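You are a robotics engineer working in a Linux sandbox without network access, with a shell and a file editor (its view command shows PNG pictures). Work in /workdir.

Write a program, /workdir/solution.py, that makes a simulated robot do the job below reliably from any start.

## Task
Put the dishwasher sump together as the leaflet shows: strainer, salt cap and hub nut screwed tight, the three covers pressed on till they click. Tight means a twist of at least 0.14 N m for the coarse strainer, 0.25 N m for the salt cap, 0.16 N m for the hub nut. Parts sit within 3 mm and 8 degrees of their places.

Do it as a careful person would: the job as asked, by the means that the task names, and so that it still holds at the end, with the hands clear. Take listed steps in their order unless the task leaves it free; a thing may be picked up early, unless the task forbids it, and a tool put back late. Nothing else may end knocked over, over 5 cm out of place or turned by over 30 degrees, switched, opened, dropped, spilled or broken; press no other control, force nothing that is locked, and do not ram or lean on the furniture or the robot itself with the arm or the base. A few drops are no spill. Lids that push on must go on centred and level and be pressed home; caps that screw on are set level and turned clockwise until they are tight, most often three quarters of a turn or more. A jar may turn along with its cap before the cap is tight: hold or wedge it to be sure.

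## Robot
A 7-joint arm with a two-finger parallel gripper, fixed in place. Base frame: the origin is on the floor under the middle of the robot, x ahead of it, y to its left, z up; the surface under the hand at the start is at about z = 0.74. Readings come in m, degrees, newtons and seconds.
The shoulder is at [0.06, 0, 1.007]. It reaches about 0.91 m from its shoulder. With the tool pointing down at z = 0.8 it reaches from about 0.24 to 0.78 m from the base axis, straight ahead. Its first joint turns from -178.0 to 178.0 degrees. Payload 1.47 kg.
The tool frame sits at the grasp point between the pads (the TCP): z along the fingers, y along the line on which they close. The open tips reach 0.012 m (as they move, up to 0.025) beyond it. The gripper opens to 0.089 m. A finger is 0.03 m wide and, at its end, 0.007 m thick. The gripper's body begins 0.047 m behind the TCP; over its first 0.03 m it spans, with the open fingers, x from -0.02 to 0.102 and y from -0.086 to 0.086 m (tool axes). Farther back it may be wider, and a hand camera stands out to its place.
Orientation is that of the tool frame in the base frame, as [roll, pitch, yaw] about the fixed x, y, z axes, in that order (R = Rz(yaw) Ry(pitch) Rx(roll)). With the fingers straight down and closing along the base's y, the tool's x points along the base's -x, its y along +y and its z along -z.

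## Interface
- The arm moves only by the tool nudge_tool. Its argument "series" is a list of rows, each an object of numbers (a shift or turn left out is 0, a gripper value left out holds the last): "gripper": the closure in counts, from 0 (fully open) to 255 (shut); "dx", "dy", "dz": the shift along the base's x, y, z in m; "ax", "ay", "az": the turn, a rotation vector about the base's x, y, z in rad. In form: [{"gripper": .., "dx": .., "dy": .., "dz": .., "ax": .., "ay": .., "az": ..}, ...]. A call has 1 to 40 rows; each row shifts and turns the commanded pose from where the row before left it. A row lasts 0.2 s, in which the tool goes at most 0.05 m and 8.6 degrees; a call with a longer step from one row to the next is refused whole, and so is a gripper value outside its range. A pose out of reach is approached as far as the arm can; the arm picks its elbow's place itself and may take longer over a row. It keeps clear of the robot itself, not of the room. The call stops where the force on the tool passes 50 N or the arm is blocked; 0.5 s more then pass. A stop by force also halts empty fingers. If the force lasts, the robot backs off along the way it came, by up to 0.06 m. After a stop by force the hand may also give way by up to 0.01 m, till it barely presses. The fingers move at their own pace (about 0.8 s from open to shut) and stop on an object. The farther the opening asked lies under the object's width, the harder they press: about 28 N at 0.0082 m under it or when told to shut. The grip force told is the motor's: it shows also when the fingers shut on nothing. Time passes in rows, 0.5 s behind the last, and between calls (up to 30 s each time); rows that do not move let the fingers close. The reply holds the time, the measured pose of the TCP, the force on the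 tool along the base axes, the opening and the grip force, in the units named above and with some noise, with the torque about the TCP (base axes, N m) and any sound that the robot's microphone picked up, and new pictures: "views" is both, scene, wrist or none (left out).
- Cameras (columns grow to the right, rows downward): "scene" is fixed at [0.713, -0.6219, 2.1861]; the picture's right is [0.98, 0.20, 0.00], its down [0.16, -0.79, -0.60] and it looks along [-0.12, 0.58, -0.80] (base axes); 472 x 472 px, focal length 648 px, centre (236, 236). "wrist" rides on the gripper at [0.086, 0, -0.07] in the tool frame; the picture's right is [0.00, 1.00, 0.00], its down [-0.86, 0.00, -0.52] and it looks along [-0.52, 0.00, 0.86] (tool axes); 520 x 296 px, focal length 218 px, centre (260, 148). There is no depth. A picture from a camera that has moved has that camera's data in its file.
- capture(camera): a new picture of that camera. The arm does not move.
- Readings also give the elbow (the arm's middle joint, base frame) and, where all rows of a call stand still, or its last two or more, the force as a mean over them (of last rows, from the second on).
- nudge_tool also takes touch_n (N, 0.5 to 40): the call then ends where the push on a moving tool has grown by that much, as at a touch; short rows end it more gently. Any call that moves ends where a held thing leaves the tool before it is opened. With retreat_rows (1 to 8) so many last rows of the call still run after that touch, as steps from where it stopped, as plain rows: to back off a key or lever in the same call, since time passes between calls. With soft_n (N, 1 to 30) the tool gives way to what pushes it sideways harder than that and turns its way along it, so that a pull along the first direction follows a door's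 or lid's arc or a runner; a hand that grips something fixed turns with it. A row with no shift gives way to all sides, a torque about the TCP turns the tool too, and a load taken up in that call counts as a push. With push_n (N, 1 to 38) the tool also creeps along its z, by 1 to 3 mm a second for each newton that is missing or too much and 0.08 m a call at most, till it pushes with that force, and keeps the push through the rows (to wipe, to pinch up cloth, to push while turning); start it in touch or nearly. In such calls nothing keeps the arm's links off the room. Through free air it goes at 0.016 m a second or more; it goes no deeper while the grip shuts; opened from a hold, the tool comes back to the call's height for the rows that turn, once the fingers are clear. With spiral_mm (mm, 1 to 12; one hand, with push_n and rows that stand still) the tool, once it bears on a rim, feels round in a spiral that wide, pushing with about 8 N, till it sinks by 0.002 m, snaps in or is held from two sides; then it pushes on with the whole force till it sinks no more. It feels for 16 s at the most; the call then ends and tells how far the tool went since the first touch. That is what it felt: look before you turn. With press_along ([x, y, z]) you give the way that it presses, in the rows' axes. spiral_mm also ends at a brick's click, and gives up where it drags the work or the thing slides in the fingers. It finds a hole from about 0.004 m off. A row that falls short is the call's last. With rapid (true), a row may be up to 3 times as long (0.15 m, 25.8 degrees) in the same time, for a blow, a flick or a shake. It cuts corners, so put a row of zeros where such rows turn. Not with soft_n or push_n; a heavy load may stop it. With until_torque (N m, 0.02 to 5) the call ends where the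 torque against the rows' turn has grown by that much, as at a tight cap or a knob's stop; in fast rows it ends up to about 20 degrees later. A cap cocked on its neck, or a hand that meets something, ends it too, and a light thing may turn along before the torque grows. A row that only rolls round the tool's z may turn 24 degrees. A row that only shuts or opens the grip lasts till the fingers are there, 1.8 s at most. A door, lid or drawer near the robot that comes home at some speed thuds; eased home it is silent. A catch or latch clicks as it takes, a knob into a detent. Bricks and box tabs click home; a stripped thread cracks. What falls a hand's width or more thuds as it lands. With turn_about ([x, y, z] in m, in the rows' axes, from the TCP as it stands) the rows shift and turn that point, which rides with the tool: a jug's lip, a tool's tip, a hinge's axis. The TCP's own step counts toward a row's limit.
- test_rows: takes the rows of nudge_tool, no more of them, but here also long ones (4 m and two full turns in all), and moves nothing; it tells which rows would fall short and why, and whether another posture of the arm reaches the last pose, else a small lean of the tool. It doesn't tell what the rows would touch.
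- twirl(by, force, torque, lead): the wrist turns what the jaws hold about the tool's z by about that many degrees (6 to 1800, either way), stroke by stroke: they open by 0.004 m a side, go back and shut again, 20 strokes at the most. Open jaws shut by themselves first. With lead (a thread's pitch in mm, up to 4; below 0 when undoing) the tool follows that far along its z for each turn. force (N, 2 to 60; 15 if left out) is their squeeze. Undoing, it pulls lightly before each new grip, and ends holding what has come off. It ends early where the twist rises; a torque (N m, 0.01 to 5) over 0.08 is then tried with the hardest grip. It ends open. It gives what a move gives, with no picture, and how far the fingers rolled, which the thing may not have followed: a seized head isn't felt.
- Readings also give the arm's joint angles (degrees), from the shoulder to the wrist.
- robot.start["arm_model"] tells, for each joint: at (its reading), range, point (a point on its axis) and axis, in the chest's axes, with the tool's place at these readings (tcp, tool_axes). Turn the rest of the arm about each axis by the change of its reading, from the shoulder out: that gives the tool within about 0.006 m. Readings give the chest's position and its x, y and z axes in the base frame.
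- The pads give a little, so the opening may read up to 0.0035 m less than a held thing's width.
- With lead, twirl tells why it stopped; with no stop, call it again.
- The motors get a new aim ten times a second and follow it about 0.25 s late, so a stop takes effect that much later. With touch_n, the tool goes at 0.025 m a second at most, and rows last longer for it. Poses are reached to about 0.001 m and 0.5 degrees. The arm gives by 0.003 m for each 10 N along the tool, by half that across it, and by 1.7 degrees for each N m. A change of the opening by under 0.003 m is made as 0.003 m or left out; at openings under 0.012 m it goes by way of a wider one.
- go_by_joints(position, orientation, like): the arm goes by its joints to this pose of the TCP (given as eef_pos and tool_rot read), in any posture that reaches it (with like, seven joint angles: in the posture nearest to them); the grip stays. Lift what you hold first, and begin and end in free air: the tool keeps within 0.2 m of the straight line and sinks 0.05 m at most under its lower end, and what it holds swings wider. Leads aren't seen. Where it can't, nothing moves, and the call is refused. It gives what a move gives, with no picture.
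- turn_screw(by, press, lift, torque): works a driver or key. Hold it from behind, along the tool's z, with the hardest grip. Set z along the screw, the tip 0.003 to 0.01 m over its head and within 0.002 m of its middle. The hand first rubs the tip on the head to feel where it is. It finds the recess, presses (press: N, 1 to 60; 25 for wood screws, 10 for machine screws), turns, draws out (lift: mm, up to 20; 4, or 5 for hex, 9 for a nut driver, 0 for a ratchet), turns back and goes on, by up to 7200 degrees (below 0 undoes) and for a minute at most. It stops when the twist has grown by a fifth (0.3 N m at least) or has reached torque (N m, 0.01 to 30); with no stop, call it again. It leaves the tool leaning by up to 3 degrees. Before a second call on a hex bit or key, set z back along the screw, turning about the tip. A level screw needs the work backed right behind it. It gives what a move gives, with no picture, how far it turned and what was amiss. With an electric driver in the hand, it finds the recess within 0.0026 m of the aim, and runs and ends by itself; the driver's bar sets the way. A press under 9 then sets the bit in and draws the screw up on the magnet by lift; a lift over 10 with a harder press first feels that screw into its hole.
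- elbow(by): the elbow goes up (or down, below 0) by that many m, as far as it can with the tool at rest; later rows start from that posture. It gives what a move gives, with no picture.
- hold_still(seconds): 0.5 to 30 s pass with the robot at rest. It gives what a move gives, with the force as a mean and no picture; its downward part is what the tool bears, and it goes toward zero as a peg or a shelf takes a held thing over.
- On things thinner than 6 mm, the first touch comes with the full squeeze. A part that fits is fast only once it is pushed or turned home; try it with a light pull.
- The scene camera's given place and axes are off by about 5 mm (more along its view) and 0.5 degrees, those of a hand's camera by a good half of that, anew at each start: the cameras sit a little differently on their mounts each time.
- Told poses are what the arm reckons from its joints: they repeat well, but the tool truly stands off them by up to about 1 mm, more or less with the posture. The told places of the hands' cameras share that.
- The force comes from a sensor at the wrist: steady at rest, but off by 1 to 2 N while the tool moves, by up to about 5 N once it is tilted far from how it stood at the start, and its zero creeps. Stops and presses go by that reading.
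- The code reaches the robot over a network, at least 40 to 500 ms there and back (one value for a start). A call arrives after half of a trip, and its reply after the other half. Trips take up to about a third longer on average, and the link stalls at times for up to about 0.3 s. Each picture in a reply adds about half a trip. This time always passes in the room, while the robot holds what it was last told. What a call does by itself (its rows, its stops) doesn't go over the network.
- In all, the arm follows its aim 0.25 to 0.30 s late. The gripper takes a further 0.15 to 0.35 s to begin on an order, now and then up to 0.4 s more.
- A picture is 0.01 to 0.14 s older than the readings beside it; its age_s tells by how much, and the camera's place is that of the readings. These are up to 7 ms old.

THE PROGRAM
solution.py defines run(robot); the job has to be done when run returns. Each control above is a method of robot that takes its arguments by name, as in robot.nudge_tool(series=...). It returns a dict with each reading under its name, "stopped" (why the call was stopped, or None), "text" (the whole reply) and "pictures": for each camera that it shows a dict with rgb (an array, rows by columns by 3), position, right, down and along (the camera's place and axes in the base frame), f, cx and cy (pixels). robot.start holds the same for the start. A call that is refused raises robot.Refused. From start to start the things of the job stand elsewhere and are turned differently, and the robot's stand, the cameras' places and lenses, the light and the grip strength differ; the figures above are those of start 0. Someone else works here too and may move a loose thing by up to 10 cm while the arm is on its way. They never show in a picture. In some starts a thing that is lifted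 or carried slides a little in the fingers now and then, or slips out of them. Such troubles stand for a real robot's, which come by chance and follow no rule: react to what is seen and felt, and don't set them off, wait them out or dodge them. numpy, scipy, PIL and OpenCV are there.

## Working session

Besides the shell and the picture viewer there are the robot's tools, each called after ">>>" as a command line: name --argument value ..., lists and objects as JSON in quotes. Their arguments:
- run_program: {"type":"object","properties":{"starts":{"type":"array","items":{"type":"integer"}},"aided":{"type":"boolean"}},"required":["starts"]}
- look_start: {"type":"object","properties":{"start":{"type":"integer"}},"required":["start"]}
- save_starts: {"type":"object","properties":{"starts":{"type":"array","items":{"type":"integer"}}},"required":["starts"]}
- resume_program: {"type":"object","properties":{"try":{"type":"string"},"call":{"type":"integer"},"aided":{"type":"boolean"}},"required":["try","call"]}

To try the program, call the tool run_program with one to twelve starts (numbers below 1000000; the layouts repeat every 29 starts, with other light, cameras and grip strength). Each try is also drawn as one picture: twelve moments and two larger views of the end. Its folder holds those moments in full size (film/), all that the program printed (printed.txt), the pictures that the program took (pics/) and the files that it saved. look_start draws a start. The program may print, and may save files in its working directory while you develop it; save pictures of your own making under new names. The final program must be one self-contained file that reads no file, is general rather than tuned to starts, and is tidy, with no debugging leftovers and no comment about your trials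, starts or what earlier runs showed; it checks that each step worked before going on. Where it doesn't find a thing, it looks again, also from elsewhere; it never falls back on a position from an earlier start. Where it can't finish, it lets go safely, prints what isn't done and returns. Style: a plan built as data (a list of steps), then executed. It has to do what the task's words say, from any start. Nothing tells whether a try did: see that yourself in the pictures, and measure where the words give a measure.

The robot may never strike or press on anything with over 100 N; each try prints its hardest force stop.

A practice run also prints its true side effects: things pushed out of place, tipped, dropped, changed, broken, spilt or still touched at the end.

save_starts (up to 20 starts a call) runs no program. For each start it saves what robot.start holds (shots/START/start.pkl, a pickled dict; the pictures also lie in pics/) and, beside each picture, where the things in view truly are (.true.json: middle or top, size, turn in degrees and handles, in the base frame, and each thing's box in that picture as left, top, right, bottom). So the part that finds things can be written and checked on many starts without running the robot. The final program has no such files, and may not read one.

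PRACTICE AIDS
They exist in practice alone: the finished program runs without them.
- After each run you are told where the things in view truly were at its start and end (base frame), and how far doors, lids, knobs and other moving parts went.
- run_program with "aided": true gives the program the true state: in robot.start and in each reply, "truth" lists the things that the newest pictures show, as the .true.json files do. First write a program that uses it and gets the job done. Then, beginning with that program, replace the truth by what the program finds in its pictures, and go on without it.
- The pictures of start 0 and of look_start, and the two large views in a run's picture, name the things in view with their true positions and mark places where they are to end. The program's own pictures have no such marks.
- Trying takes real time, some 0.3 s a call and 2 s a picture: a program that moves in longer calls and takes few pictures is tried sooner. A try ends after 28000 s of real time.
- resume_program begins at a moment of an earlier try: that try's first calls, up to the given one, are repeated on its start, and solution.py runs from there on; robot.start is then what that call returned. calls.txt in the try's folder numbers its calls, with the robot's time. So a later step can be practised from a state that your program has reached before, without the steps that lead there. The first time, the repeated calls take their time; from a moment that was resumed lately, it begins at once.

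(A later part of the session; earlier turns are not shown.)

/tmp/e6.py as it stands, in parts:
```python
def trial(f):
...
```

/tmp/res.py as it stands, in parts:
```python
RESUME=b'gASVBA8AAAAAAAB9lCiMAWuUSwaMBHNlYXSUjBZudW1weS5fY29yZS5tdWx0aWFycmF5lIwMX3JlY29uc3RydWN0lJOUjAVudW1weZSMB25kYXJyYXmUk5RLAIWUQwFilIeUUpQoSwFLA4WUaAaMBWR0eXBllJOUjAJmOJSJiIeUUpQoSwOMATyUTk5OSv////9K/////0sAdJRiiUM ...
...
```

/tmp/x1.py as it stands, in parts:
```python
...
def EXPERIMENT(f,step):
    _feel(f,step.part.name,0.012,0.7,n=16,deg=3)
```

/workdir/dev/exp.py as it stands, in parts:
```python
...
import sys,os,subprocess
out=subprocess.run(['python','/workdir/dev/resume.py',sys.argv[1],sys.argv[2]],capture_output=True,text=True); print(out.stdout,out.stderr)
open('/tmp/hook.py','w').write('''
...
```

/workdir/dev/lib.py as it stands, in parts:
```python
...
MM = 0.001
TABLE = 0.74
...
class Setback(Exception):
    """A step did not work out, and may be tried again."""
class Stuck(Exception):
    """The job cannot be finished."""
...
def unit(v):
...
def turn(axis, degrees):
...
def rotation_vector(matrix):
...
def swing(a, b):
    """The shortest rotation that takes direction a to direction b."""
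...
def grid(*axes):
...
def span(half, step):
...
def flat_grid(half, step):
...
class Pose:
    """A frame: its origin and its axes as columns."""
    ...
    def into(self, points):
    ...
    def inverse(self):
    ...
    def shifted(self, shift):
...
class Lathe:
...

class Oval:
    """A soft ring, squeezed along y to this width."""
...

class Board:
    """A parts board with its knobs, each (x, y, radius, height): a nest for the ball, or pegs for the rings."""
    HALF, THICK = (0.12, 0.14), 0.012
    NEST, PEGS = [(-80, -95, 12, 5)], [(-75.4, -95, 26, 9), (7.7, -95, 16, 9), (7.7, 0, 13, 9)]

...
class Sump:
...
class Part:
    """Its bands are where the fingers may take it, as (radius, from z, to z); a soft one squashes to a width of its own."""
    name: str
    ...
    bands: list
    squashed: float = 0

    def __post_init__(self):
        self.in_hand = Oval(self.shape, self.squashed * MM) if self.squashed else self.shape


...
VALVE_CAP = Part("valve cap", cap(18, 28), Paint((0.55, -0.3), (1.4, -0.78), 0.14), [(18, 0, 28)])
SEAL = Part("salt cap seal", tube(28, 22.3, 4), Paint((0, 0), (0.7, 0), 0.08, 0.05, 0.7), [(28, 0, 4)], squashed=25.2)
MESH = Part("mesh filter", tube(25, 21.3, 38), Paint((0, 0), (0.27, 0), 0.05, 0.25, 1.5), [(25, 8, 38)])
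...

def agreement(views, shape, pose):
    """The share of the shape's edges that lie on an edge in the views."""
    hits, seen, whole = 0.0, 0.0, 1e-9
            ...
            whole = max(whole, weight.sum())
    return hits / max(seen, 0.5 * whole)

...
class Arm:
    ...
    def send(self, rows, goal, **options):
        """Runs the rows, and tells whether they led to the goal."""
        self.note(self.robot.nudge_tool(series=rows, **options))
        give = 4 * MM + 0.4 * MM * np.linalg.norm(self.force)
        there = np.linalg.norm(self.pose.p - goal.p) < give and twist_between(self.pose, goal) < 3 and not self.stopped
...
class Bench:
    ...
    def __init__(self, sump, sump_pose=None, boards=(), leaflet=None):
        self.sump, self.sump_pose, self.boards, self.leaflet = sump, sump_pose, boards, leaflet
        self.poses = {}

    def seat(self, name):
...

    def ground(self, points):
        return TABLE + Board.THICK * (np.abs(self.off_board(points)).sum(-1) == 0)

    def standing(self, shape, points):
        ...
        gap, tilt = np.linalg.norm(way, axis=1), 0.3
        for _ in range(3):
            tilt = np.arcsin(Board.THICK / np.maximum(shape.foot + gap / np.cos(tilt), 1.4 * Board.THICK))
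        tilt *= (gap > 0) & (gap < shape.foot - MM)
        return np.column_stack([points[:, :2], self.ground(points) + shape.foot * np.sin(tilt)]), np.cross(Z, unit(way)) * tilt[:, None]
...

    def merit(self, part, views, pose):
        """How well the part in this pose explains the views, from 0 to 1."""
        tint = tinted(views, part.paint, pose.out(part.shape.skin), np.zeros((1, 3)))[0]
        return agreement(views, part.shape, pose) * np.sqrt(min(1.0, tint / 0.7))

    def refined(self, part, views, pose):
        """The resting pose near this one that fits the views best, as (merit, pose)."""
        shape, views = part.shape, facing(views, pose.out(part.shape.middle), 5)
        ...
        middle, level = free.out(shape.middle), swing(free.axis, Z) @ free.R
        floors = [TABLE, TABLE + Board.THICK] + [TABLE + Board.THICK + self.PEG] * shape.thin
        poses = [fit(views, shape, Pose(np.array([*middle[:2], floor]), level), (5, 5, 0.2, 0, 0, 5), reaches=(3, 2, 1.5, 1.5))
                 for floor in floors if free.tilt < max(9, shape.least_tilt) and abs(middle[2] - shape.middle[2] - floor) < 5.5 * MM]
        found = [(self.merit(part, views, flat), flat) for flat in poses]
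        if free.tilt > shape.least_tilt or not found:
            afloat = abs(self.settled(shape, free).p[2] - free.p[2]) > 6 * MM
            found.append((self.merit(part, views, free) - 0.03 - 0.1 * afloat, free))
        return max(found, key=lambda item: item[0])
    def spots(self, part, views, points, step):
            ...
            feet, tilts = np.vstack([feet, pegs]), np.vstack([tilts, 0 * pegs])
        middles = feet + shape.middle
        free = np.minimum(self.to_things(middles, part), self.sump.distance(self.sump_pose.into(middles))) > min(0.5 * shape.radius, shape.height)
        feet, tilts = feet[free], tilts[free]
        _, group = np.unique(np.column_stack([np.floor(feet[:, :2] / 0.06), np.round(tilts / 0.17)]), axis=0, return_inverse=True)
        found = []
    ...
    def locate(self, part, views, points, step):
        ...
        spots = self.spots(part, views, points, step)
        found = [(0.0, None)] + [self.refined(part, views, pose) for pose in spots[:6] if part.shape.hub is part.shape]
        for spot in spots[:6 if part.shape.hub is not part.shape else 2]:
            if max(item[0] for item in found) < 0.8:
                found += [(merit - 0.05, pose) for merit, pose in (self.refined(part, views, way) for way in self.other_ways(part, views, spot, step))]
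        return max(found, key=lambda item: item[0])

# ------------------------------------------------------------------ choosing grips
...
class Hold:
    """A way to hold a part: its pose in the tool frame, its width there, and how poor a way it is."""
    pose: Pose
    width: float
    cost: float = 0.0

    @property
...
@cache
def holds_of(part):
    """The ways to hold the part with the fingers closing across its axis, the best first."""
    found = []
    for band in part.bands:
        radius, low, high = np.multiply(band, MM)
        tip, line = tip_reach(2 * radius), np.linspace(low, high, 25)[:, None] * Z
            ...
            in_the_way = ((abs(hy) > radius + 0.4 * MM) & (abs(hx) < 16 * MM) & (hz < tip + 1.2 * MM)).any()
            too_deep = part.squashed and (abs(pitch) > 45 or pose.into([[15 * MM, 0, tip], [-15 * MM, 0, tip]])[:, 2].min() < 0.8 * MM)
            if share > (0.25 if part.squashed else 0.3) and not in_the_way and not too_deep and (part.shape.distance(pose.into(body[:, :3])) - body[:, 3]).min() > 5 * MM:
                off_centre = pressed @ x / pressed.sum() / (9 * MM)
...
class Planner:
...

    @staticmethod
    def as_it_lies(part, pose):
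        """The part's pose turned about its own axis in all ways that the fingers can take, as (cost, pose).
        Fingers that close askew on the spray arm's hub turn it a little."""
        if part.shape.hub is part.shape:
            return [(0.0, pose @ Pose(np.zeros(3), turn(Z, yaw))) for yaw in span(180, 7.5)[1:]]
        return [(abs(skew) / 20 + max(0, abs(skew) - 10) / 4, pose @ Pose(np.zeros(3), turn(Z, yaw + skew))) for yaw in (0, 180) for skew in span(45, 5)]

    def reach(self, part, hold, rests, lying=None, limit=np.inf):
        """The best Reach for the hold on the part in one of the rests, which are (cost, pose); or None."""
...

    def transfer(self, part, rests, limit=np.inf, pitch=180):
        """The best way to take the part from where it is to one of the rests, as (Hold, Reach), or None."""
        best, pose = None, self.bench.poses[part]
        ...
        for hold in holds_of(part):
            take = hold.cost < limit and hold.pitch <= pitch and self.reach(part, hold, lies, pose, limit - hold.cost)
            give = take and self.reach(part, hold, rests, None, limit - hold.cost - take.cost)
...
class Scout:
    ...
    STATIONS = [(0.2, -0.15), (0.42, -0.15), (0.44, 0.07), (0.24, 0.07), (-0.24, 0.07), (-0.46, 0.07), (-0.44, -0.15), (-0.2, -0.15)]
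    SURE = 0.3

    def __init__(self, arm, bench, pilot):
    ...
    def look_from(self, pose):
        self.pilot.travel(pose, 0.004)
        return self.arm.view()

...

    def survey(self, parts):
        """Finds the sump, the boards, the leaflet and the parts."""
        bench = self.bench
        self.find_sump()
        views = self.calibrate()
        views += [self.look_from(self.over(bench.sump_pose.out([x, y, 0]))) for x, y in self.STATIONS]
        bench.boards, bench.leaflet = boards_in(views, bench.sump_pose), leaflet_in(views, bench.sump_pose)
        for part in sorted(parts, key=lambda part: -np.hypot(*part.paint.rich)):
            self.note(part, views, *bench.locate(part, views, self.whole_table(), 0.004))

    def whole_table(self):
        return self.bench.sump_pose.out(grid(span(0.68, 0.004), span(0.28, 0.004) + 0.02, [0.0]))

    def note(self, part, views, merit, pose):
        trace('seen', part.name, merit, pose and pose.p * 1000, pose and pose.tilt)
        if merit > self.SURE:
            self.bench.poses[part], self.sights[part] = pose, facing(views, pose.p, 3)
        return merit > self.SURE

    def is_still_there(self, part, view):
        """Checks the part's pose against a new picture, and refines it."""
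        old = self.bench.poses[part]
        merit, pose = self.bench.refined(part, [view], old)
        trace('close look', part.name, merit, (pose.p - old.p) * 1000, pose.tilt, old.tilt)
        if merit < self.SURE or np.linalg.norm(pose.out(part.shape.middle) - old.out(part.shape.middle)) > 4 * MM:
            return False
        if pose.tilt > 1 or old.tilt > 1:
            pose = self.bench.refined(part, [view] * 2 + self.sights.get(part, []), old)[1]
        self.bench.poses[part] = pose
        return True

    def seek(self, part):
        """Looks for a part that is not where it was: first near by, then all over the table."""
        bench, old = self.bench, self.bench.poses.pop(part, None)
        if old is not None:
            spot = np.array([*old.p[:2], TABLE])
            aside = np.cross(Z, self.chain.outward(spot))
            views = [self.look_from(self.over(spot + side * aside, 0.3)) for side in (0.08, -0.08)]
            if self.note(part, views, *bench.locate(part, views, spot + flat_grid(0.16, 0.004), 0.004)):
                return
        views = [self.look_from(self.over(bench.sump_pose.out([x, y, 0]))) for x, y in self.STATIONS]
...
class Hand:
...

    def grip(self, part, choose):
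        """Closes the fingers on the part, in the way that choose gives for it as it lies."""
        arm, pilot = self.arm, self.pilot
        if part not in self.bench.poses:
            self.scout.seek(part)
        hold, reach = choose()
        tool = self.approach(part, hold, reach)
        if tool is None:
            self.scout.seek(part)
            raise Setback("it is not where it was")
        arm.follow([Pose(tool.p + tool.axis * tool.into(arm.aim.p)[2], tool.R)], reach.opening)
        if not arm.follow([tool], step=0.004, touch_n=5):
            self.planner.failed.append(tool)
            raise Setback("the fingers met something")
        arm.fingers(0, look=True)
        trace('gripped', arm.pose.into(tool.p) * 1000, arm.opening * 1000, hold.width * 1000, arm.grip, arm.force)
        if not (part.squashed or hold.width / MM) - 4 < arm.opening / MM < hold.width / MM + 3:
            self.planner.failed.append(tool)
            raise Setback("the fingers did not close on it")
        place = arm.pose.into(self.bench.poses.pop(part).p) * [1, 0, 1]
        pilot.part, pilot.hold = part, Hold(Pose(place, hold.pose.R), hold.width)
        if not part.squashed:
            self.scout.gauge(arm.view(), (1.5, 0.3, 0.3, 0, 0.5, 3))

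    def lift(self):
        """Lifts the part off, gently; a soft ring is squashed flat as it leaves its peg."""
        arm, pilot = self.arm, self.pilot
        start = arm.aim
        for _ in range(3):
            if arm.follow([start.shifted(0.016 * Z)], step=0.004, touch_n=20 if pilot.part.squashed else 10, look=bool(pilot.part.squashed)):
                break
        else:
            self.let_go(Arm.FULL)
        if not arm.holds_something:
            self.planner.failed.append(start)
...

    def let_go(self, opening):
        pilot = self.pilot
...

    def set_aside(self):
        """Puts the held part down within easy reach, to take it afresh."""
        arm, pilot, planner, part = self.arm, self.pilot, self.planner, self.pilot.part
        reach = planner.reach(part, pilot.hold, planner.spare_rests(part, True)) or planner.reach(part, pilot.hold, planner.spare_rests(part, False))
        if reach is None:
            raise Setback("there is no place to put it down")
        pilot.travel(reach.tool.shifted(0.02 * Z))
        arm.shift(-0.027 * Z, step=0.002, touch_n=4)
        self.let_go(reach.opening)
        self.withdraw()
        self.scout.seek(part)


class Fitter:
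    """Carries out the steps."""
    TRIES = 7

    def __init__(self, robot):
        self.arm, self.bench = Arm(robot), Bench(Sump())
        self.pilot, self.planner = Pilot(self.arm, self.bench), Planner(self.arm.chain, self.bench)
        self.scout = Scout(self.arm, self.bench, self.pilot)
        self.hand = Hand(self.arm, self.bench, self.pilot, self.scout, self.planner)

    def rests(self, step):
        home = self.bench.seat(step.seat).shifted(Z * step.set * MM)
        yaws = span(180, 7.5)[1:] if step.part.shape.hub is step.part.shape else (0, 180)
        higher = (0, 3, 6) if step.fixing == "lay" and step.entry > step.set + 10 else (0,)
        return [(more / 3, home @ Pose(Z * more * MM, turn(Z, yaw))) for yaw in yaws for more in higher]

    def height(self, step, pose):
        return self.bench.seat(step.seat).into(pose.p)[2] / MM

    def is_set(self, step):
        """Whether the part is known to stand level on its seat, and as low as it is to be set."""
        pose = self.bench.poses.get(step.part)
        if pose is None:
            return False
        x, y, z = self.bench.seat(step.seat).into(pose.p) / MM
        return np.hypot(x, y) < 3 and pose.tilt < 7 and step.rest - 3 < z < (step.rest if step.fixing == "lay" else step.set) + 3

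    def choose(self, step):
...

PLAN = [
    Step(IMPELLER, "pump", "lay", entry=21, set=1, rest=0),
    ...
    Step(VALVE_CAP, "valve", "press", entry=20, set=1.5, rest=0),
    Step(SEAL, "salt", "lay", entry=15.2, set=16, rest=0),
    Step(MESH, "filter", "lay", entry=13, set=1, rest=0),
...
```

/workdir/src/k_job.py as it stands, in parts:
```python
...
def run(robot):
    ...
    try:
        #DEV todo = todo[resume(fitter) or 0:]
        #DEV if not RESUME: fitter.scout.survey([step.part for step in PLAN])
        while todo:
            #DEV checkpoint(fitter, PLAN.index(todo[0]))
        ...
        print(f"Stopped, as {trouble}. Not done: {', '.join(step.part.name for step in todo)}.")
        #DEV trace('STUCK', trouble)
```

```bash
cd /workdir
python - <<'E'
def sub(path,*pairs):
    s=open(path).read()
    for a,b in zip(pairs[::2],pairs[1::2]):
        assert s.count(a)==1,(path,a,s.count(a))
        s=s.replace(a,b)
    open(path,'w').write(s)
open('/workdir/dev/ed.py','w').write('''def sub(path,*pairs):
    path='/workdir/src/'+path+'.py'; s=open(path).read()
    for a,b in zip(pairs[::2],pairs[1::2]):
        assert s.count(a)==1,(path,a,s.count(a))
        s=s.replace(a,b)
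    open(path,'w').write(s)
def between(path,a,b,new):
    path='/workdir/src/'+path+'.py'; s=open(path).read()
    assert s.count(a)==1,(path,a,s.count(a))
    i=s.index(a); j=s.index(b,i) if b else len(s)
    open(path,'w').write(s[:i]+new+s[j:])
''')
E
cat > /tmp/p.py <<'E'
import sys;sys.path.insert(0,'/workdir/dev')
from ed import *
between('b_shapes','class Oval:','class Board:','')
sub('b_shapes','[(-75.4, -95, 26, 9), (7.7','[(-75.4, -95, 26, 9), (-75.4, -95, 21, 12), (7.7')
sub('c_parts','''    """Its bands are where the fingers may take it, as (radius, from z, to z); a soft one squashes to a width of its own."""''',
'''    """Its bands are where the fingers may take it, as (radius, from z, to z)."""''',
'''    squashed: float = 0

    def __post_init__(self):
        self.in_hand = Oval(self.shape, self.squashed * MM) if self.squashed else self.shape
''','''    soft: bool = False
''','[(28, 0, 4)], squashed=25.2)','[], soft=True)')
sub('d_vision','''def agreement(views, shape, pose):
    """The share of the shape's edges that lie on an edge in the views."""''','''def agreement(views, shape, pose, least=0.5):
    """The share of the shape's edges that lie on an edge in the views; it suffers if less than the least is in sight."""''',
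'max(seen, 0.5 * whole)','max(seen, least * whole)')
sub('e_arm','''        self.note(self.robot.nudge_tool(series=rows, **options))
        give = 4 * MM + 0.4 * MM''','''        self.note(self.robot.nudge_tool(series=rows, **options))
        give = 4 * MM + 0.9 * MM''')
sub('h_grips','''    """A way to hold a part: its pose in the tool frame, its width there, and how poor a way it is."""
    pose: Pose
    width: float
    cost: float = 0.0
''','''    """A way to hold a part: its pose in the tool frame, its width there, how poor a way it is, and whether it keeps that pose."""
    pose: Pose
    width: float
    cost: float = 0.0
    steady: bool = True
''',
'''@cache
def holds_of(part):
    """The ways to hold the part with the fingers closing across its axis, the best first."""
    found = []
''','''def soft_holds(ring):
    """A soft ring stays round only if it is taken by its wall. From outside it comes off a peg, but sits anyhow."""
    wall, across = 9.5 * MM, 2 * ring.radius
    holds = [Hold(Pose(np.array([0, side * (across - wall) / 2, tip_reach(wall) + 0.8 * MM]), tool_axes(0)), wall) for side in (1, -1)]
    return holds + [Hold(Pose(Z * (tip_reach(across) + 0.8 * MM), tool_axes(0)), across, 5, steady=False)]


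@cache
def holds_of(part):
    """The ways to hold the part with the fingers closing across its axis, the best first."""
    found = soft_holds(part.shape) if part.soft else []
''',
'''            too_deep = part.squashed and (abs(pitch) > 45 or pose.into([[15 * MM, 0, tip], [-15 * MM, 0, tip]])[:, 2].min() < 0.8 * MM)
            if share > (0.25 if part.squashed else 0.3) and not in_the_way and not too_deep and''','''            if share > 0.3 and not in_the_way and''',
'''    def transfer(self, part, rests, limit=np.inf, pitch=180):
        """The best way to take the part from where it is to one of the rests, as (Hold, Reach), or None."""''',
'''    def transfer(self, part, rests, limit=np.inf, suits=lambda hold: True):
        """The best way to take the part from where it is to one of the rests, as (Hold, Reach), or None."""''',
'hold.cost < limit and hold.pitch <= pitch and','hold.cost < limit and suits(hold) and')
sub('g_world','''        self.poses = {}
''','''        self.poses, self.misses = {}, []
''',
'''    def ground(self, points):
        return TABLE + Board.THICK * (np.abs(self.off_board(points)).sum(-1) == 0)
''','''    def on_plate(self, points):
        return (np.abs(self.sump_pose.into(points)[..., :2]) < Sump.HALF).all(-1)

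    def ground(self, points):
        return TABLE + np.maximum(Board.THICK * (np.abs(self.off_board(points)).sum(-1) == 0), Sump.PLATE * self.on_plate(points))
''',
'tilt *= (gap > 0) & (gap < shape.foot - MM)','tilt *= (gap > 0) & (gap < shape.foot - MM) & ~self.on_plate(points)',
'''    def merit(self, part, views, pose):
        """How well the part in this pose explains the views, from 0 to 1."""
        tint = tinted(views, part.paint, pose.out(part.shape.skin), np.zeros((1, 3)))[0]
        return agreement(views, part.shape, pose) * np.sqrt(min(1.0, tint / 0.7))

    def refined(self, part, views, pose):
''','''    @staticmethod
    def merit(part, views, pose, expected=False):
        """How well the part in this pose explains the views, from 0 to 1. A glint may take the colour
        from a part, so where it is expected it need only look other than bare wood."""
        tint, wood = (tinted(views, paint, pose.out(part.shape.skin), np.zeros((1, 3)))[0] for paint in (part.paint, WOOD))
        return agreement(views, part.shape, pose) * np.sqrt(min(1.0, max(tint / 0.7, expected * (1 - 2 * wood))))

    def refined(self, part, views, pose, expected=False):
''',
'floors = [TABLE, TABLE + Board.THICK] + [TABLE + Board.THICK + self.PEG] * shape.thin','floors = [TABLE, TABLE + Board.THICK, TABLE + Sump.PLATE] + [TABLE + Board.THICK + self.PEG] * shape.thin',
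'self.merit(part, views, flat), flat)','self.merit(part, views, flat, expected), flat)',
'self.merit(part, views, free) - 0.03','self.merit(part, views, free, expected) - 0.03',
'''        middles = feet + shape.middle
        free = np.minimum(self.to_things(middles, part), self.sump.distance(self.sump_pose.into(middles))) > min(0.5 * shape.radius, shape.height)
''','''        free = self.to_things(feet + shape.middle, part) > min(0.5 * shape.radius, shape.height)
''',
'np.column_stack([np.floor(feet[:, :2] / 0.06), np.round(tilts / 0.17)])','np.column_stack([np.floor(feet[:, :2] / 0.06), self.on_plate(feet), np.round(tilts / 0.17)])',
'''        found = [(0.0, None)] + [self.refined(part, views, pose) for pose in spots[:6] if part.shape.hub is part.shape]
        for spot in spots[:6 if part.shape.hub is not part.shape else 2]:
            if max(item[0] for item in found) < 0.8:
                found += [(merit - 0.05, pose) for merit, pose in (self.refined(part, views, way) for way in self.other_ways(part, views, spot, step))]
        return max(found, key=lambda item: item[0])
''','''        found = [self.refined(part, views, pose) for pose in spots[:6] if part.shape.hub is part.shape]
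        for spot in spots[:6 if part.shape.hub is not part.shape else 2]:
            if all(merit < 0.8 for merit, _ in found):
                found += [(merit - 0.05, pose) for merit, pose in (self.refined(part, views, way) for way in self.other_ways(part, views, spot, step))]
        found = [(merit - 0.15 * sum(np.linalg.norm(pose.p - miss) < 0.012 for missed, miss in self.misses if missed is part), pose) for merit, pose in found]
        return max(found, key=lambda item: item[0], default=(0.0, None))

    def move_sump(self, pose):
        """Notes that the sump stands elsewhere, with all that is on it."""
        change = pose @ self.sump_pose.inverse()
        self.poses.update({part: change @ old for part, old in self.poses.items() if self.on_plate(old.p)})
        self.sump_pose = pose
''')
between('j_scout','    def survey(self, parts):',None,'''    def survey(self, parts):
        """Finds the sump, the boards, the leaflet and the parts."""
        bench = self.bench
        self.find_sump()
        views = self.calibrate() + self.look_all_over()
        bench.boards, bench.leaflet = boards_in(views, bench.sump_pose), leaflet_in(views, bench.sump_pose)
        table = self.whole_table()
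        for part in sorted(parts, key=lambda part: -np.hypot(*part.paint.rich)):
            self.pick_out(part, views, table[~bench.on_plate(table)])

    def look_all_over(self):
        return [self.look_from(self.over(self.bench.sump_pose.out([x, y, 0]))) for x, y in self.STATIONS]

    def look_about(self, spot, distance=0.3):
        aside = np.cross(Z, self.chain.outward(spot))
        return [self.look_from(self.over(spot + side * aside, distance)) for side in (0.08, -0.08)]

    def whole_table(self):
        return self.bench.sump_pose.out(grid(span(0.68, 0.004), span(0.28, 0.004) + 0.02, [0.0]))

    def pick_out(self, part, views, points):
        """Notes where the views show the part, and tells whether they do."""
        merit, pose = self.bench.locate(part, views, points, 0.004)
        #DEV trace('seen', part.name, merit, pose and pose.p * 1000, pose and pose.tilt)
        if merit > self.SURE:
            self.bench.poses[part], self.sights[part] = pose, facing(views, pose.p, 3)
        return merit > self.SURE

    def is_still_there(self, part, view):
        """Checks the part's pose against a new picture, and refines it."""
        old = self.bench.poses[part]
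        merit, pose = self.bench.refined(part, [view], old, expected=True)
        #DEV trace('close look', part.name, merit, (pose.p - old.p) * 1000, pose.tilt, old.tilt)
        if merit < self.LIKELY or np.linalg.norm(pose.out(part.shape.middle) - old.out(part.shape.middle)) > 4 * MM:
            self.bench.misses.append((part, old.p))
            return False
        if pose.tilt > 1 or old.tilt > 1:
            pose = self.bench.refined(part, [view] * 2 + self.sights.get(part, []), old, expected=True)[1]
        self.bench.poses[part] = pose
        return True

    def seek(self, part):
        """Looks for a part that is not where it was: first near by, then all over the table."""
        old = self.bench.poses.pop(part, None)
        if old is not None:
            spot = np.array([*old.p[:2], TABLE])
            if self.pick_out(part, self.look_about(spot), spot + flat_grid(0.16, 0.004)):
                return
        if not self.pick_out(part, self.look_about(self.bench.sump_pose.p) + self.look_all_over(), self.whole_table()):
            raise Setback("it is not to be seen")

    def gauge(self):
        """Measures how the held part sits in the hand, and tells whether it has slid there."""
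        pilot, view = self.pilot, self.arm.view()
        shape, tool, load = pilot.part.shape, view.tool, pilot.load
        if pilot.part.soft:
            return False
        pose = fit([view], shape, load, (1.5, 0.3, 0.4, 0, 1, 3), tool.R, reaches=(5, 4, 3, 2, 1.5, 1.5))
        pads = tool @ Pose(Z * (tip_reach(pilot.hold.width) - 0.008))
        turned = [pads @ Pose(np.zeros(3), turn(Y, pitch)) @ pads.inverse() @ load for pitch in span(30, 5)]
        rough = search([view], shape, turned, grid(span(0.012, MM), [0], span(0.012, MM) + 0.006) @ tool.R.T, 0.5 * MM)
        other = max((fit([view], shape, way, (3, 0.3, 3, 0, 5, 5), tool.R) for _, way in rough[:3]), key=lambda way: agreement([view], shape, way))
        slid = agreement([view], shape, other) > agreement([view], shape, pose) + 0.13
        #DEV trace('gauge', pilot.part.name, *[x for q in (pose, other) for x in (agreement([view], shape, q), tool.into(q.p) * 1000 - pilot.hold.pose.p * 1000, np.degrees(rotation_vector((tool.inverse() @ q).R @ pilot.hold.pose.R.T)))], 'SLID' * bool(slid))
        #DEV keep('gauge', name=pilot.part.name, before=pilot.load, after=pose, other=other)
        pilot.hold = Hold(tool.inverse() @ (other if slid else pose), pilot.hold.width)
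        return slid

    def clear_view(self):
        """The present view, without what the tower and the loose parts hide of the sump."""
        bench, pilot, view = self.bench, self.pilot, self.arm.view()
        caps = [shape for shape, _ in bench.sump.caps.values()]
        in_the_way = [(part.shape, pose) for part, pose in bench.poses.items() if part.shape not in caps]
        in_the_way += [(bench.sump.posts[-1][1], bench.seat("tower"))] + ([(pilot.part.shape, pilot.load)] if pilot.part else [])
        for shape, pose in in_the_way:
            if view.camera.into(pose.out(shape.middle))[2] > 0.03:
                view.cover(pose.out(shape.hull))
        return view

    def sight_sump(self):
        """The sump's pose as the present view shows it, or None if that does not bear it out."""
        bench, view = self.bench, self.clear_view()
        pose = fit([view], bench.sump, bench.sump_pose, (0.7, 0.7, 0.5, 0, 0, 0.1), reaches=(3, 2, 1.5, 1.5))
        #DEV trace('sump now', agreement([view], bench.sump, pose, 0.06), (pose.p - bench.sump_pose.p) * 1000)
        #DEV keep('sump', before=bench.sump_pose, after=pose)
        return pose if agreement([view], bench.sump, pose, 0.06) > self.LIKELY else None

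    def check_sump(self):
        """Looks at the sump as a whole, and notes if it has moved."""
        bench = self.bench
        self.pilot.travel(self.over(bench.sump_pose.out([0, 0, Sump.PLATE]), 0.28))
        view = self.clear_view()
        pose = fit([view], bench.sump, bench.sump_pose, (3, 3, 0.3, 0, 0, 1.5))
        #DEV trace('sump check', agreement([view], bench.sump, pose), (pose.p - bench.sump_pose.p) * 1000)
        if agreement([view], bench.sump, pose) < self.LIKELY:
            pose = sump_in(self.arm.view(), bench.sump, bench.sump_pose.p)
            if pose is None:
                raise Setback("the sump is not to be seen")
            pose = fit([self.arm.view()], bench.sump, Pose(np.array([*pose.p[:2], TABLE]), pose.R), (3, 3, 0.3, 0, 0, 1.5))
        if np.linalg.norm(pose.out(0.1 * X) - bench.sump_pose.out(0.1 * X)) + np.linalg.norm(pose.p - bench.sump_pose.p) > 3 * MM:
            bench.move_sump(pose)

    def on_seat(self, part, views, seat, heights):
        """How the part sits on its seat at one of these heights, or None if the views do not show it there."""
        known = self.bench.poses[part]
        level = Pose(seat.p, swing(known.axis, Z) @ known.R)
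        poses = [level @ Pose(np.zeros(3), turn(Z, yaw)) for yaw in ((0,) if part.shape.hub is part.shape else span(90, 4))]
        _, pose = search(views, part.shape, poses, heights[:, None] * Z, 0.3 * MM)[0]
        pose = fit(views, part.shape, pose, (1, 1, 1, 4, 4, 5))
        #DEV trace('ON SEAT', part.name, self.bench.merit(part, views, pose, True), self.bench.merit(part, views, pose), seat.into(pose.p) * 1000, pose.tilt)
        return pose if self.bench.merit(part, views, pose, expected=True) > self.LIKELY else None
''')
sub('j_scout','    SURE = 0.3\n','    SURE, LIKELY = 0.42, 0.33\n',"        self.pilot.travel(pose, 0.004)\n","        self.pilot.travel(pose, None if self.pilot.part else 0.004)\n")
between('k_job','    def grip(self, part, choose):','    def let_go(self',
'''    def grip(self, part, choose):
        """Closes the fingers on the part, in the way that choose gives for it as it lies."""
        arm, pilot = self.arm, self.pilot
        if part not in self.bench.poses:
            self.scout.seek(part)
        hold, reach = choose()
        while (tool := self.approach(part, hold, reach)) is None:
            self.scout.seek(part)
            hold, reach = choose()
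        arm.follow([Pose(tool.p + tool.axis * tool.into(arm.aim.p)[2], tool.R)], reach.opening)
        if not arm.follow([tool @ Pose(Z * 1.5 * MM * (part.shape.thin and hold.steady))], step=0.004, touch_n=4):
            if arm.pose.into(tool.p)[2] > 2 * MM:
                self.planner.failed.append(tool)
                raise Setback("the fingers met something")
            arm.shift(-tool.axis * max(0, tip_reach(hold.width) - tip_reach(reach.opening)))
        arm.fingers(0, look=True)
        #DEV trace('gripped', arm.pose.into(tool.p) * 1000, arm.opening * 1000, hold.width * 1000, arm.grip, arm.force)
        if not arm.holds_something or hold.steady and not -4 * MM < arm.opening - hold.width < 3 * MM:
            self.planner.failed.append(tool)
            raise Setback("the fingers did not close on it")
        off = (arm.pose.into(self.bench.poses.pop(part).p) - hold.pose.p) * [not part.soft, 0, 1]
        pilot.part, pilot.hold = part, Hold(hold.pose.shifted(off), hold.width, steady=hold.steady)
        self.scout.gauge()

    def lift(self):
        """Lifts the part off, gently."""
        arm, start = self.arm, self.arm.aim
        if not any(arm.follow([start.shifted(0.016 * Z)], step=0.004, touch_n=10 if self.pilot.hold.steady else 20) for _ in range(3)):
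            self.let_go(min(Arm.FULL, arm.opening + 0.014))
        if not arm.holds_something:
            self.planner.failed.append(start)
            raise Setback("it did not come up")

''')
between('k_job','    def set_aside(self):','PLAN = [','''    def set_aside(self):
        """Puts the held part down within easy reach."""
        arm, pilot, planner, part = self.arm, self.pilot, self.planner, self.pilot.part
        reach = planner.reach(part, pilot.hold, planner.spare_rests(part, True)) or planner.reach(part, pilot.hold, planner.spare_rests(part, False))
        if reach is None:
            raise Setback("there is no place to put it down")
        pilot.travel(reach.tool.shifted(0.025 * Z))
        arm.shift(-0.034 * Z, step=0.002, touch_n=4)
        self.let_go(reach.opening)
        self.withdraw()

    def bear_down(self, most, done):
        """Presses straight down, harder and harder, eases off again, and tells whether that got it done."""
        arm, top, idle = self.arm, self.arm.pose.p[2], self.arm.force
        for _ in range(14):
            push = arm.force - idle
            if done() or push[2] > most or self.pilot.part and top - arm.pose.p[2] > 6 * MM:
                break
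            arm.shift((0.25 * push * [1, 1, 0] - 2.5 * Z) * MM)
            #DEV trace('push', (arm.pose.p[2] - top) * 1000, arm.force, arm.sounds)
        success = done()
        arm.follow([arm.pose])
        return success


class Fitter:
    """Carries out the steps."""
    TRIES = 8

    def __init__(self, robot):
        self.arm, self.bench = Arm(robot), Bench(Sump())
        self.pilot, self.planner = Pilot(self.arm, self.bench), Planner(self.arm.chain, self.bench)
        self.scout = Scout(self.arm, self.bench, self.pilot)
        self.hand = Hand(self.arm, self.bench, self.pilot, self.scout, self.planner)

    def rests(self, step):
        home = self.bench.seat(step.seat).shifted(Z * step.set * MM)
        yaws = span(180, 7.5)[1:] if step.part.shape.hub is step.part.shape else (0, 180)
        higher = (0, 3, 6) if step.fixing == "lay" and step.entry > step.set + 10 else (0,)
        return [(more / 3, home @ Pose(Z * more * MM, turn(Z, yaw))) for yaw in yaws for more in higher]

    def height(self, step, pose):
        return self.bench.seat(step.seat).into(pose.p)[2] / MM

    def sits(self, step, pose, highest):
        """Whether the pose is level on the seat, and not over this height."""
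        x, y, z = self.bench.seat(step.seat).into(pose.p) / MM
        level = pose.tilt < 7 or isinstance(step.part.shape, Ball)
        return np.hypot(x, y) < 3 and level and step.rest - 4 < z < highest + 3

    def is_set(self, step):
        pose = self.bench.poses.get(step.part)
        return pose is not None and self.sits(step, pose, step.rest if step.fixing == "lay" else step.set)

    @staticmethod
    def is_handy(hold):
        return hold.steady and hold.pitch < 50

    def choose(self, step):
        """A grip with which to set the part in; else one with which to stand it or lay it within easy reach."""
        planner, part = self.planner, step.part
        way = (planner.transfer(part, self.rests(step), 9, self.is_handy) or planner.transfer(part, planner.spare_rests(part, True))
               or planner.transfer(part, self.rests(step)) or planner.transfer(part, planner.spare_rests(part, False)))
        if way is None:
            self.scout.seek(part)
            raise Setback("there is no way to take it")
        return way

    def choose_straight(self, step):
        part = step.part
        way = self.planner.transfer(part, self.planner.as_it_lies(part, self.bench.poses[part]), suits=lambda hold: hold.pitch < 1)
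        if way is None or not self.is_set(step):
            raise Setback("it cannot be taken from above")
        return way

    def fetch(self, step):
        """Gets the part into the hand in such a way that it can be set in, and gives that Reach."""
        for _ in range(5):
            if not self.pilot.part:
                self.hand.grip(step.part, lambda: self.choose(step))
                self.hand.lift()
            reach = self.is_handy(self.pilot.hold) and self.planner.reach(step.part, self.pilot.hold, self.rests(step))
            if reach:
                return reach
            self.hand.set_aside()
            self.scout.seek(step.part)
        raise Setback("it cannot be taken the right way")

    def line_up(self, step):
        """Brings the part over its seat by eye, and gives the Reach for letting it go."""
        for looked_round in (False, False, False, True):
            reach = self.fetch(step)
            home = reach.tool @ self.pilot.hold.pose
            self.pilot.travel(reach.tool.shifted(Z * (step.entry + 16 - self.height(step, home)) * MM))
            if not self.scout.gauge():
                break
        sump = self.scout.sight_sump()
        if sump is None:
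            hover, before = self.arm.aim, self.bench.sump_pose
            self.scout.check_sump()
            if self.bench.sump_pose is not before:
                raise Setback("the sump has moved")
            self.pilot.travel(hover)
            self.scout.gauge()
        seat = (sump or self.bench.sump_pose).out(self.bench.sump.seat(step.seat))
        self.arm.follow([Pose(seat + Z * (step.entry + 4) * MM, home.R) @ self.pilot.hold.pose.inverse()], step=0.005)
        #DEV keep('over', name=step.part.name, seat=seat, load=self.pilot.load)
        return self.height(step, home), reach.opening

    def set_in(self, step, low):
        """Lowers the part by touch, and feels round for the way in where it meets a rim."""
        arm, pilot = self.arm, self.pilot
        for attempt in range(3):
            arm.shift(Z * (low - 4 * (step.fixing != "lay") - self.height(step, pilot.load)) * MM, step=0.002, touch_n=4)
            height = self.height(step, pilot.load)
            #DEV trace('down', step.part.name, height, (pilot.load.p - self.bench.seat(step.seat).p)[:2] * 1000, arm.force)
            if not arm.holds_something:
                raise Setback("it slipped out of the fingers")
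            if np.linalg.norm(self.bench.seat(step.seat).into(pilot.load.p)[:2]) > 4 * MM:
                break
            threaded_on = step.fixing == "lay" and height < step.entry - 3
            if height < low + 2.5 or threaded_on and attempt:
                return
            if threaded_on:
                arm.shift(0.7 * MM * unit(arm.force * [1, 1, 0]))
            elif attempt < 2:
                arm.send([{}] * 5, arm.aim, push_n=8, spiral_mm=3, press_along=[0, 0, -1])
        raise Setback("it does not go onto its seat")

    def tamp(self, step, gap, most, done):
        """Presses on top of the part with the fingertips this far apart, and tells whether that got it done."""
        hold = Hold(Pose(Z * (tip_reach(gap) + step.part.shape.height), tool_axes(0)), gap)
        rest = self.bench.seat(step.seat).shifted(Z * step.rest * MM)
        reach = self.planner.reach(step.part, hold, self.planner.as_it_lies(step.part, rest))
        if reach is None:
            raise Setback("there is no way to press it")
        self.planner.failed.append(reach.tool)
        self.pilot.travel(reach.tool.shifted(0.028 * Z), gap)
        self.arm.shift(-0.031 * Z, step=0.002, touch_n=4)
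        return self.hand.bear_down(most, lambda: done(self.height(step, self.arm.pose @ hold.pose)))

    def clicked(self, *_):
        return any("snap" in sound or "click" in sound for sound in self.arm.sounds)

    def lay(self, step, opening):
        self.hand.let_go(opening)

    def smooth(self, step, opening):
        """Lets the ring fall over its neck, and runs the fingertips down beside the neck till they feel it lie flat."""
        self.hand.let_go(opening)
        self.hand.withdraw()
        self.tamp(step, 0.046, 16, lambda height: height < step.rest + 1.5)

    def press(self, step, opening):
        """Presses the cover on: in the grip if it is held straight, else with the shut fingertips."""
        if self.pilot.part and self.pilot.hold.pitch < 10:
            self.hand.bear_down(24, self.clicked)
        self.hand.let_go(opening)
        if not self.clicked():
            self.hand.withdraw()
            self.tamp(step, 0.004, 32, self.clicked)

    def screw(self, step, opening):
        """Turns the part clockwise till it is tight."""
        arm, pilot = self.arm, self.pilot
        if pilot.part and pilot.hold.pitch > 3:
            self.hand.let_go(opening)
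            self.hand.withdraw()
        if not pilot.part:
            self.hand.grip(step.part, lambda: self.choose_straight(step))
        turns = (step.set - step.rest) / step.lead + 2
        for _ in range(int(np.ceil(turns / 2))):
            arm.twirl(by=720, force=20, torque=2 * step.twist, lead=step.lead)
            #DEV trace('twirled', self.height(step, pilot.load), arm.force)
            if arm.stopped:
                break
        self.tight = "torque asked" in (arm.stopped or "")
        #DEV if self.tight and EXPERIMENT: EXPERIMENT(self, step)
        self.hand.let_go(opening)

    def confirm(self, step):
        """Looks whether the part has ended where it belongs, from further sides if need be, and checks that it is fast."""
        self.hand.withdraw()
        scout, seat, part = self.scout, self.bench.seat(step.seat), step.part
        heights = np.arange(step.rest - 2, step.entry + 3, 0.5) * MM
        pose = scout.on_seat(part, [self.arm.view()], seat, heights)
        if not (pose and self.sits(step, pose, step.rest)):
            scout.sights[part] = scout.look_about(seat.p + Z * step.rest * MM, 0.2)
            pose = scout.on_seat(part, scout.sights[part], seat, heights)
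        if pose is None:
            scout.seek(part)
            raise Setback("it is not on its seat")
        self.bench.poses[part] = pose
        if not self.sits(step, pose, step.rest):
            raise Setback("it is not home")
        if step.fixing == "press" and not self.clicked() or step.fixing == "screw" and not self.tight:
            raise Setback("it is not fast")
        self.bench.poses[part] = Pose(seat.p + Z * step.rest * MM, swing(pose.axis, Z) @ pose.R)
        if step.fixing in ("press", "screw"):
            self.bench.sump.caps[step.seat] = part.shape, self.bench.sump.seat(step.seat) + Z * step.rest * MM

    def recover(self):
        """After a setback: backs the hand out, and looks for the part if it has lost it."""
        arm, lost = self.arm, self.pilot.part
        if lost and arm.holds_something:
            arm.shift(0.02 * Z, step=0.004, touch_n=10)
            return
        self.hand.let_go(min(Arm.FULL, arm.opening + 0.014))
        self.hand.withdraw()
        if lost:
            self.scout.seek(lost)

    def carry_out(self, step):
        self.arm.sounds.clear()
        for attempt in range(self.TRIES):
            try:
                if attempt:
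                    self.recover()
                opening = Arm.FULL
                if not self.is_set(step):
                    low, opening = self.line_up(step)
                    self.set_in(step, low)
                getattr(self, step.fixing)(step, opening)
                return self.confirm(step)
            except Setback as trouble:
                print(f"{step.part.name}: {trouble}")
                #DEV trace('SETBACK', step.part.name, trouble)
        raise Stuck(f"the {step.part.name} could not be fitted")

    def stand_clear(self):
        """Puts down what the hand still holds, and takes the hand up and away."""
        arm = self.arm
        if self.pilot.part and arm.holds_something:
            try:
                self.hand.set_aside()
            except Setback:
                arm.shift(-0.2 * Z, step=0.004, touch_n=4)
        self.hand.let_go(Arm.FULL)
        arm.follow([self.pilot.raised(arm.aim, 1.02)], touch_n=10)


''')
sub('k_job','Step(SEAL, "salt", "lay"','Step(SEAL, "salt", "smooth"','''        #DEV todo = todo[resume(fitter) or 0:]
        #DEV if not RESUME: fitter.scout.survey([step.part for step in PLAN])
''','''        #DEV todo = todo[resume(fitter) or 0:]
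        fitter.scout.survey([step.part for step in PLAN])
''',"        #DEV trace('STUCK', trouble)\n","        #DEV trace('STUCK', trouble)\n    fitter.stand_clear()\n")
sub('j_scout','''        bench = self.bench
        self.find_sump()''','''        bench = self.bench
        #DEV if RESUME: return
        self.find_sump()''')
E
python /tmp/p.py && sed -i 's/for s in PLAN\[:d\[.k.\]\] if s.fixing!=.lay.}/for s in PLAN[:d["k"]] if s.fixing in ("press","screw")}/' dev/trace.py && python dev/build.py && grep -n "caps=" dev/trace.py | cut -c1-50
```

```text
21:    b.poses={a:Pose(*d['poses'][a.name]) for a 
```

```bash
cd /workdir && cat > /tmp/p.py <<'E'
import sys;sys.path.insert(0,'/workdir/dev')
from ed import *
sub('k_job','for looked_round in (False, False, False, True):','for _ in range(3):',
'''self.scout, self.planner)

    def rests''','''self.scout, self.planner)
        self.tight = False

    def rests''')
E
python /tmp/p.py; sed -i 's/^    _feel(f,step.part.name,0.012,0.7,n=16,deg=3)/    if step.part is NUT: _feel(f,step.part.name,0.012,0.6,n=16,deg=3)/' /tmp/x1.py; python dev/build.py /tmp/x1.py dev/rec.py; python -m pyflakes dev/lib.py 2>/dev/null | head
```

```text
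(no output)
```

>>> run_program --starts '[2,26,48,52]' --aided true

```text
start 2: the program ran to its end; ended at 510 s after 238 calls; force stops 0; side effects: none; picture: runs/022_start2/film.png
truly, at the start (base frame, m): dishwasher sump middle [0.512, 0.215, 0.811], turned -45.0 degrees; pump impeller middle [0.115, 0.465, 0.752], turned 104.0 degrees; mesh filter middle [0.35, 0.344, 0.771], turned -51.0 degrees; flood float middle [0.47, 0.439, 0.751], turned 125.0 degrees; salt cap seal middle [0.596, -0.035, 0.763], turned -52.0 degrees; bearing ring middle [0.647, -0.1, 0.763], turned -52.0 degrees; spray arm middle [0.754, -0.154, 0.761], turned -149.0 degrees; thrust washer middle [0.722, -0.042, 0.762], turned -52.0 degrees; valve cap middle [0.219, 0.466, 0.766], turned -45.0 degrees; pump cover middle [0.272, 0.413, 0.767], turned -45.0 degrees; coarse strainer middle [0.352, 0.168, 0.768], turned 36.0 degrees; float dome middle [0.335, 0.527, 0.772], turned -60.0 degrees; salt cap middle [0.491, 0.001, 0.751], turned 6.0 degrees; hub nut middle [0.733, 0.075, 0.762], turned 76.0 degrees; sump parts board middle [0.275, 0.409, 0.748], turned -45.0 degrees; sump leaflet middle [0.72, 0.422, 0.873], turned -47.0 degrees
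truly, at the end (base frame, m): dishwasher sump middle [0.512, 0.215, 0.811], turned -45.0 degrees; mesh filter middle [0.35, 0.344, 0.771], turned -51.0 degrees; flood float middle [0.625, 0.187, 0.789], turned 102.0 degrees; salt cap seal middle [0.596, -0.034, 0.763], turned -51.0 degrees; bearing ring middle [0.647, -0.1, 0.763], turned -52.0 degrees; spray arm middle [0.754, -0.154, 0.761], turned -149.0 degrees; thrust washer middle [0.722, -0.042, 0.762], turned -52.0 degrees; valve cap middle [0.484, 0.328, 0.792], turned -75.0 degrees; pump cover middle [0.471, 0.174, 0.794], turned -98.0 degrees; coarse strainer middle [0.352, 0.168, 0.768], turned 36.0 degrees; float dome middle [0.625, 0.187, 0.798], turned -105.0 degrees; salt cap middle [0.491, 0.001, 0.751], turned 6.0 degrees; hub nut middle [0.733, 0.075, 0.762], turned 76.0 degrees; spray arm board middle [0.718, -0.035, 0.752], turned -52.0 degrees
salt cap seal: it did not come up
salt cap seal: it did not come up
salt cap seal: it did not come up
salt cap seal: it did not come up
salt cap seal: it did not come up
salt cap seal: it did not come up
salt cap seal: it did not come up
salt cap seal: it did not come up
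Stopped, as the salt cap seal could not be fitted. Not done: salt cap seal, mesh filter, salt cap, coarse strainer, bearing ring, spray arm, thrust washer, hub nut.

start 26: the program ran to its end; ended at 332 s after 156 calls; force stops 0; side effects: none; picture: runs/022_start26/film.png
truly, at the start (base frame, m): dishwasher sump middle [0.5, 0.283, 0.811], turned -42.0 degrees; valve ball middle [0.071, 0.447, 0.75], turned 92.0 degrees; pump impeller middle [0.144, 0.565, 0.752], turned 161.0 degrees; mesh filter middle [0.197, 0.323, 0.759], turned 128.0 degrees; flood float middle [0.189, 0.607, 0.751], turned 38.0 degrees; salt cap seal middle [0.606, 0.068, 0.763], turned -52.0 degrees; bearing ring middle [0.657, 0.002, 0.763], turned -52.0 degrees; spray arm middle [0.765, -0.024, 0.761], turned 46.0 degrees; thrust washer middle [0.732, 0.06, 0.762], turned -52.0 degrees; valve cap middle [0.219, 0.537, 0.766], turned -45.0 degrees; pump cover middle [0.272, 0.484, 0.767], turned -45.0 degrees; coarse strainer middle [0.435, 0.508, 0.78], turned -78.0 degrees; float dome middle [0.362, 0.56, 0.772], turned -83.0 degrees; salt cap middle [0.371, 0.176, 0.751], turned -43.0 degrees; hub nut middle [0.52, -0.006, 0.75], turned 167.0 degrees; sump parts board middle [0.275, 0.48, 0.748], turned -45.0 degrees
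truly, at the end (base frame, m): dishwasher sump middle [0.5, 0.283, 0.811], turned -42.0 degrees; valve ball middle [0.466, 0.394, 0.788], turned 76.0 degrees; mesh filter middle [0.197, 0.323, 0.759], turned 128.0 degrees; flood float middle [0.614, 0.259, 0.789], turned -50.0 degrees; salt cap seal middle [0.606, 0.068, 0.763], turned -52.0 degrees; bearing ring middle [0.657, 0.002, 0.763], turned -52.0 degrees; spray arm middle [0.765, -0.024, 0.761], turned 46.0 degrees; thrust washer middle [0.732, 0.06, 0.762], turned -52.0 degrees; valve cap middle [0.219, 0.537, 0.766], turned -45.0 degrees; pump cover middle [0.461, 0.24, 0.794], turned -95.0 degrees; coarse strainer middle [0.435, 0.508, 0.78], turned -78.0 degrees; float dome middle [0.332, 0.452, 0.772], turned -84.0 degrees; salt cap middle [0.371, 0.176, 0.751], turned -43.0 degrees; hub nut middle [0.52, -0.006, 0.75], turned 167.0 degrees; sump parts board middle [0.275, 0.48, 0.748], turned -45.0 degrees; dishtowel middle [0.404, 0.695, 0.768], its own corners [[0.359, 0.679, 0.741], [0.338, 0.743, 0.766], [0.327, 0.709, 0.768], [0.516, 0.639, 0.754]], 16% lying open
float dome: the sump is not to be seen
float dome: the sump is not to be seen
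float dome: the sump is not to be seen
float dome: the sump is not to be seen
float dome: the sump is not to be seen
float dome: the sump is not to be seen
float dome: the sump is not to be seen
float dome: the sump is not to be seen
Stopped, as the float dome could not be fitted. Not done: float dome, valve cap, salt cap seal, mesh filter, salt cap, coarse strainer, bearing ring, spray arm, thrust washer, hub nut.

start 48: the program ran to its end; ended at 1521 s after 434 calls; force stops 1, the hardest at 50 N; side effects: none; picture: runs/022_start48/film.png
truly, at the start (base frame, m): dishwasher sump middle [0.447, 0.354, 0.811], turned -48.0 degrees; valve ball middle [0.059, 0.512, 0.762], turned 102.0 degrees; pump impeller middle [0.287, 0.543, 0.764], turned 155.0 degrees; mesh filter middle [0.224, 0.452, 0.771], turned -169.0 degrees; flood float middle [0.379, 0.601, 0.751], turned -129.0 degrees; salt cap seal middle [0.537, 0.123, 0.763], turned -46.0 degrees; bearing ring middle [0.594, 0.063, 0.763], turned -46.0 degrees; spray arm middle [0.817, 0.086, 0.757], turned -110.0 degrees; thrust washer middle [0.663, 0.129, 0.762], turned -46.0 degrees; valve cap middle [0.148, 0.607, 0.766], turned -45.0 degrees; pump cover middle [0.201, 0.554, 0.767], turned -45.0 degrees; coarse strainer middle [0.016, 0.585, 0.768], turned 141.0 degrees; float dome middle [0.264, 0.661, 0.772], turned -24.0 degrees; salt cap middle [0.303, 0.22, 0.751], turned -174.0 degrees; hub nut middle [0.672, 0.238, 0.762], turned -56.0 degrees; sump parts board middle [0.204, 0.551, 0.748], turned -45.0 degrees
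truly, at the end (base frame, m): dishwasher sump middle [0.446, 0.352, 0.811], turned -49.0 degrees; mesh filter middle [0.342, 0.395, 0.797], turned 180.0 degrees; flood float middle [0.556, 0.317, 0.789], turned -155.0 degrees; spray arm middle [0.472, 0.376, 0.856], turned -33.0 degrees; valve cap middle [0.425, 0.467, 0.792], turned -78.0 degrees; pump cover middle [0.402, 0.314, 0.794], turned -63.0 degrees; coarse strainer middle [0.342, 0.395, 0.807], turned 103.0 degrees; float dome middle [0.557, 0.317, 0.798], turned -65.0 degrees; salt cap middle [0.474, 0.244, 0.793], turned 31.0 degrees; hub nut middle [0.472, 0.375, 0.879], turned 77.0 degrees; sump leaflet middle [0.653, 0.543, 0.873], turned -42.0 degrees; spray arm board middle [0.662, 0.134, 0.752], turned -46.0 degrees
flood float: the arm stopped on its way (stopped in row 5: the held thing left the tool; the commanded pose is now the measured one)
salt cap seal: it did not come up
spray arm: it does not go onto its seat
hub nut: it cannot be taken from above
hub nut: it is not home
hub nut: it is not on its seat

start 52: the program ran to its end; ended at 462 s after 243 calls; force stops 0; side effects: none; picture: runs/022_start52/film.png
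truly, at the start (base frame, m): dishwasher sump middle [0.499, 0.26, 0.811], turned -47.0 degrees; valve ball middle [0.158, 0.409, 0.762], turned -79.0 degrees; pump impeller middle [0.349, 0.411, 0.764], turned 161.0 degrees; mesh filter middle [0.055, 0.368, 0.759], turned -8.0 degrees; flood float middle [0.367, 0.481, 0.763], turned 112.0 degrees; salt cap seal middle [0.569, 0.017, 0.763], turned -45.0 degrees; bearing ring middle [0.627, -0.042, 0.763], turned -45.0 degrees; spray arm middle [0.749, -0.029, 0.761], turned 45.0 degrees; thrust washer middle [0.694, 0.025, 0.762], turned -45.0 degrees; valve cap middle [0.167, 0.498, 0.766], turned -42.0 degrees; pump cover middle [0.223, 0.447, 0.767], turned -42.0 degrees; coarse strainer middle [0.2, 0.237, 0.768], turned 100.0 degrees; float dome middle [0.269, 0.574, 0.772], turned 77.0 degrees; salt cap middle [0.782, -0.115, 0.751], turned 95.0 degrees; hub nut middle [0.802, 0.165, 0.75], turned -107.0 degrees; sump parts board middle [0.226, 0.444, 0.748], turned -42.0 degrees
truly, at the end (base frame, m): dishwasher sump middle [0.499, 0.26, 0.811], turned -47.0 degrees; mesh filter middle [0.055, 0.368, 0.759], turned -8.0 degrees; flood float middle [0.612, 0.228, 0.789], turned 75.0 degrees; salt cap seal middle [0.562, 0.013, 0.763], turned -44.0 degrees; bearing ring middle [0.628, -0.042, 0.763], turned -45.0 degrees; spray arm middle [0.75, -0.029, 0.761], turned 45.0 degrees; thrust washer middle [0.695, 0.025, 0.762], turned -45.0 degrees; valve cap middle [0.475, 0.374, 0.792], turned -74.0 degrees; pump cover middle [0.457, 0.221, 0.794], turned -103.0 degrees; coarse strainer middle [0.2, 0.237, 0.768], turned 100.0 degrees; float dome middle [0.611, 0.228, 0.798], turned 30.0 degrees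; salt cap middle [0.782, -0.115, 0.751], turned 95.0 degrees; hub nut middle [0.802, 0.165, 0.75], turned -107.0 degrees; spray arm board middle [0.69, 0.031, 0.752], turned -45.0 degrees
salt cap seal: it did not come up
salt cap seal: it did not come up
salt cap seal: it did not come up
salt cap seal: it did not come up
salt cap seal: it did not come up
salt cap seal: it did not come up
salt cap seal: it did not come up
salt cap seal: it did not come up
Stopped, as the salt cap seal could not be fitted. Not done: salt cap seal, mesh filter, salt cap, coarse strainer, bearing ring, spray arm, thrust washer, hub nut.
```

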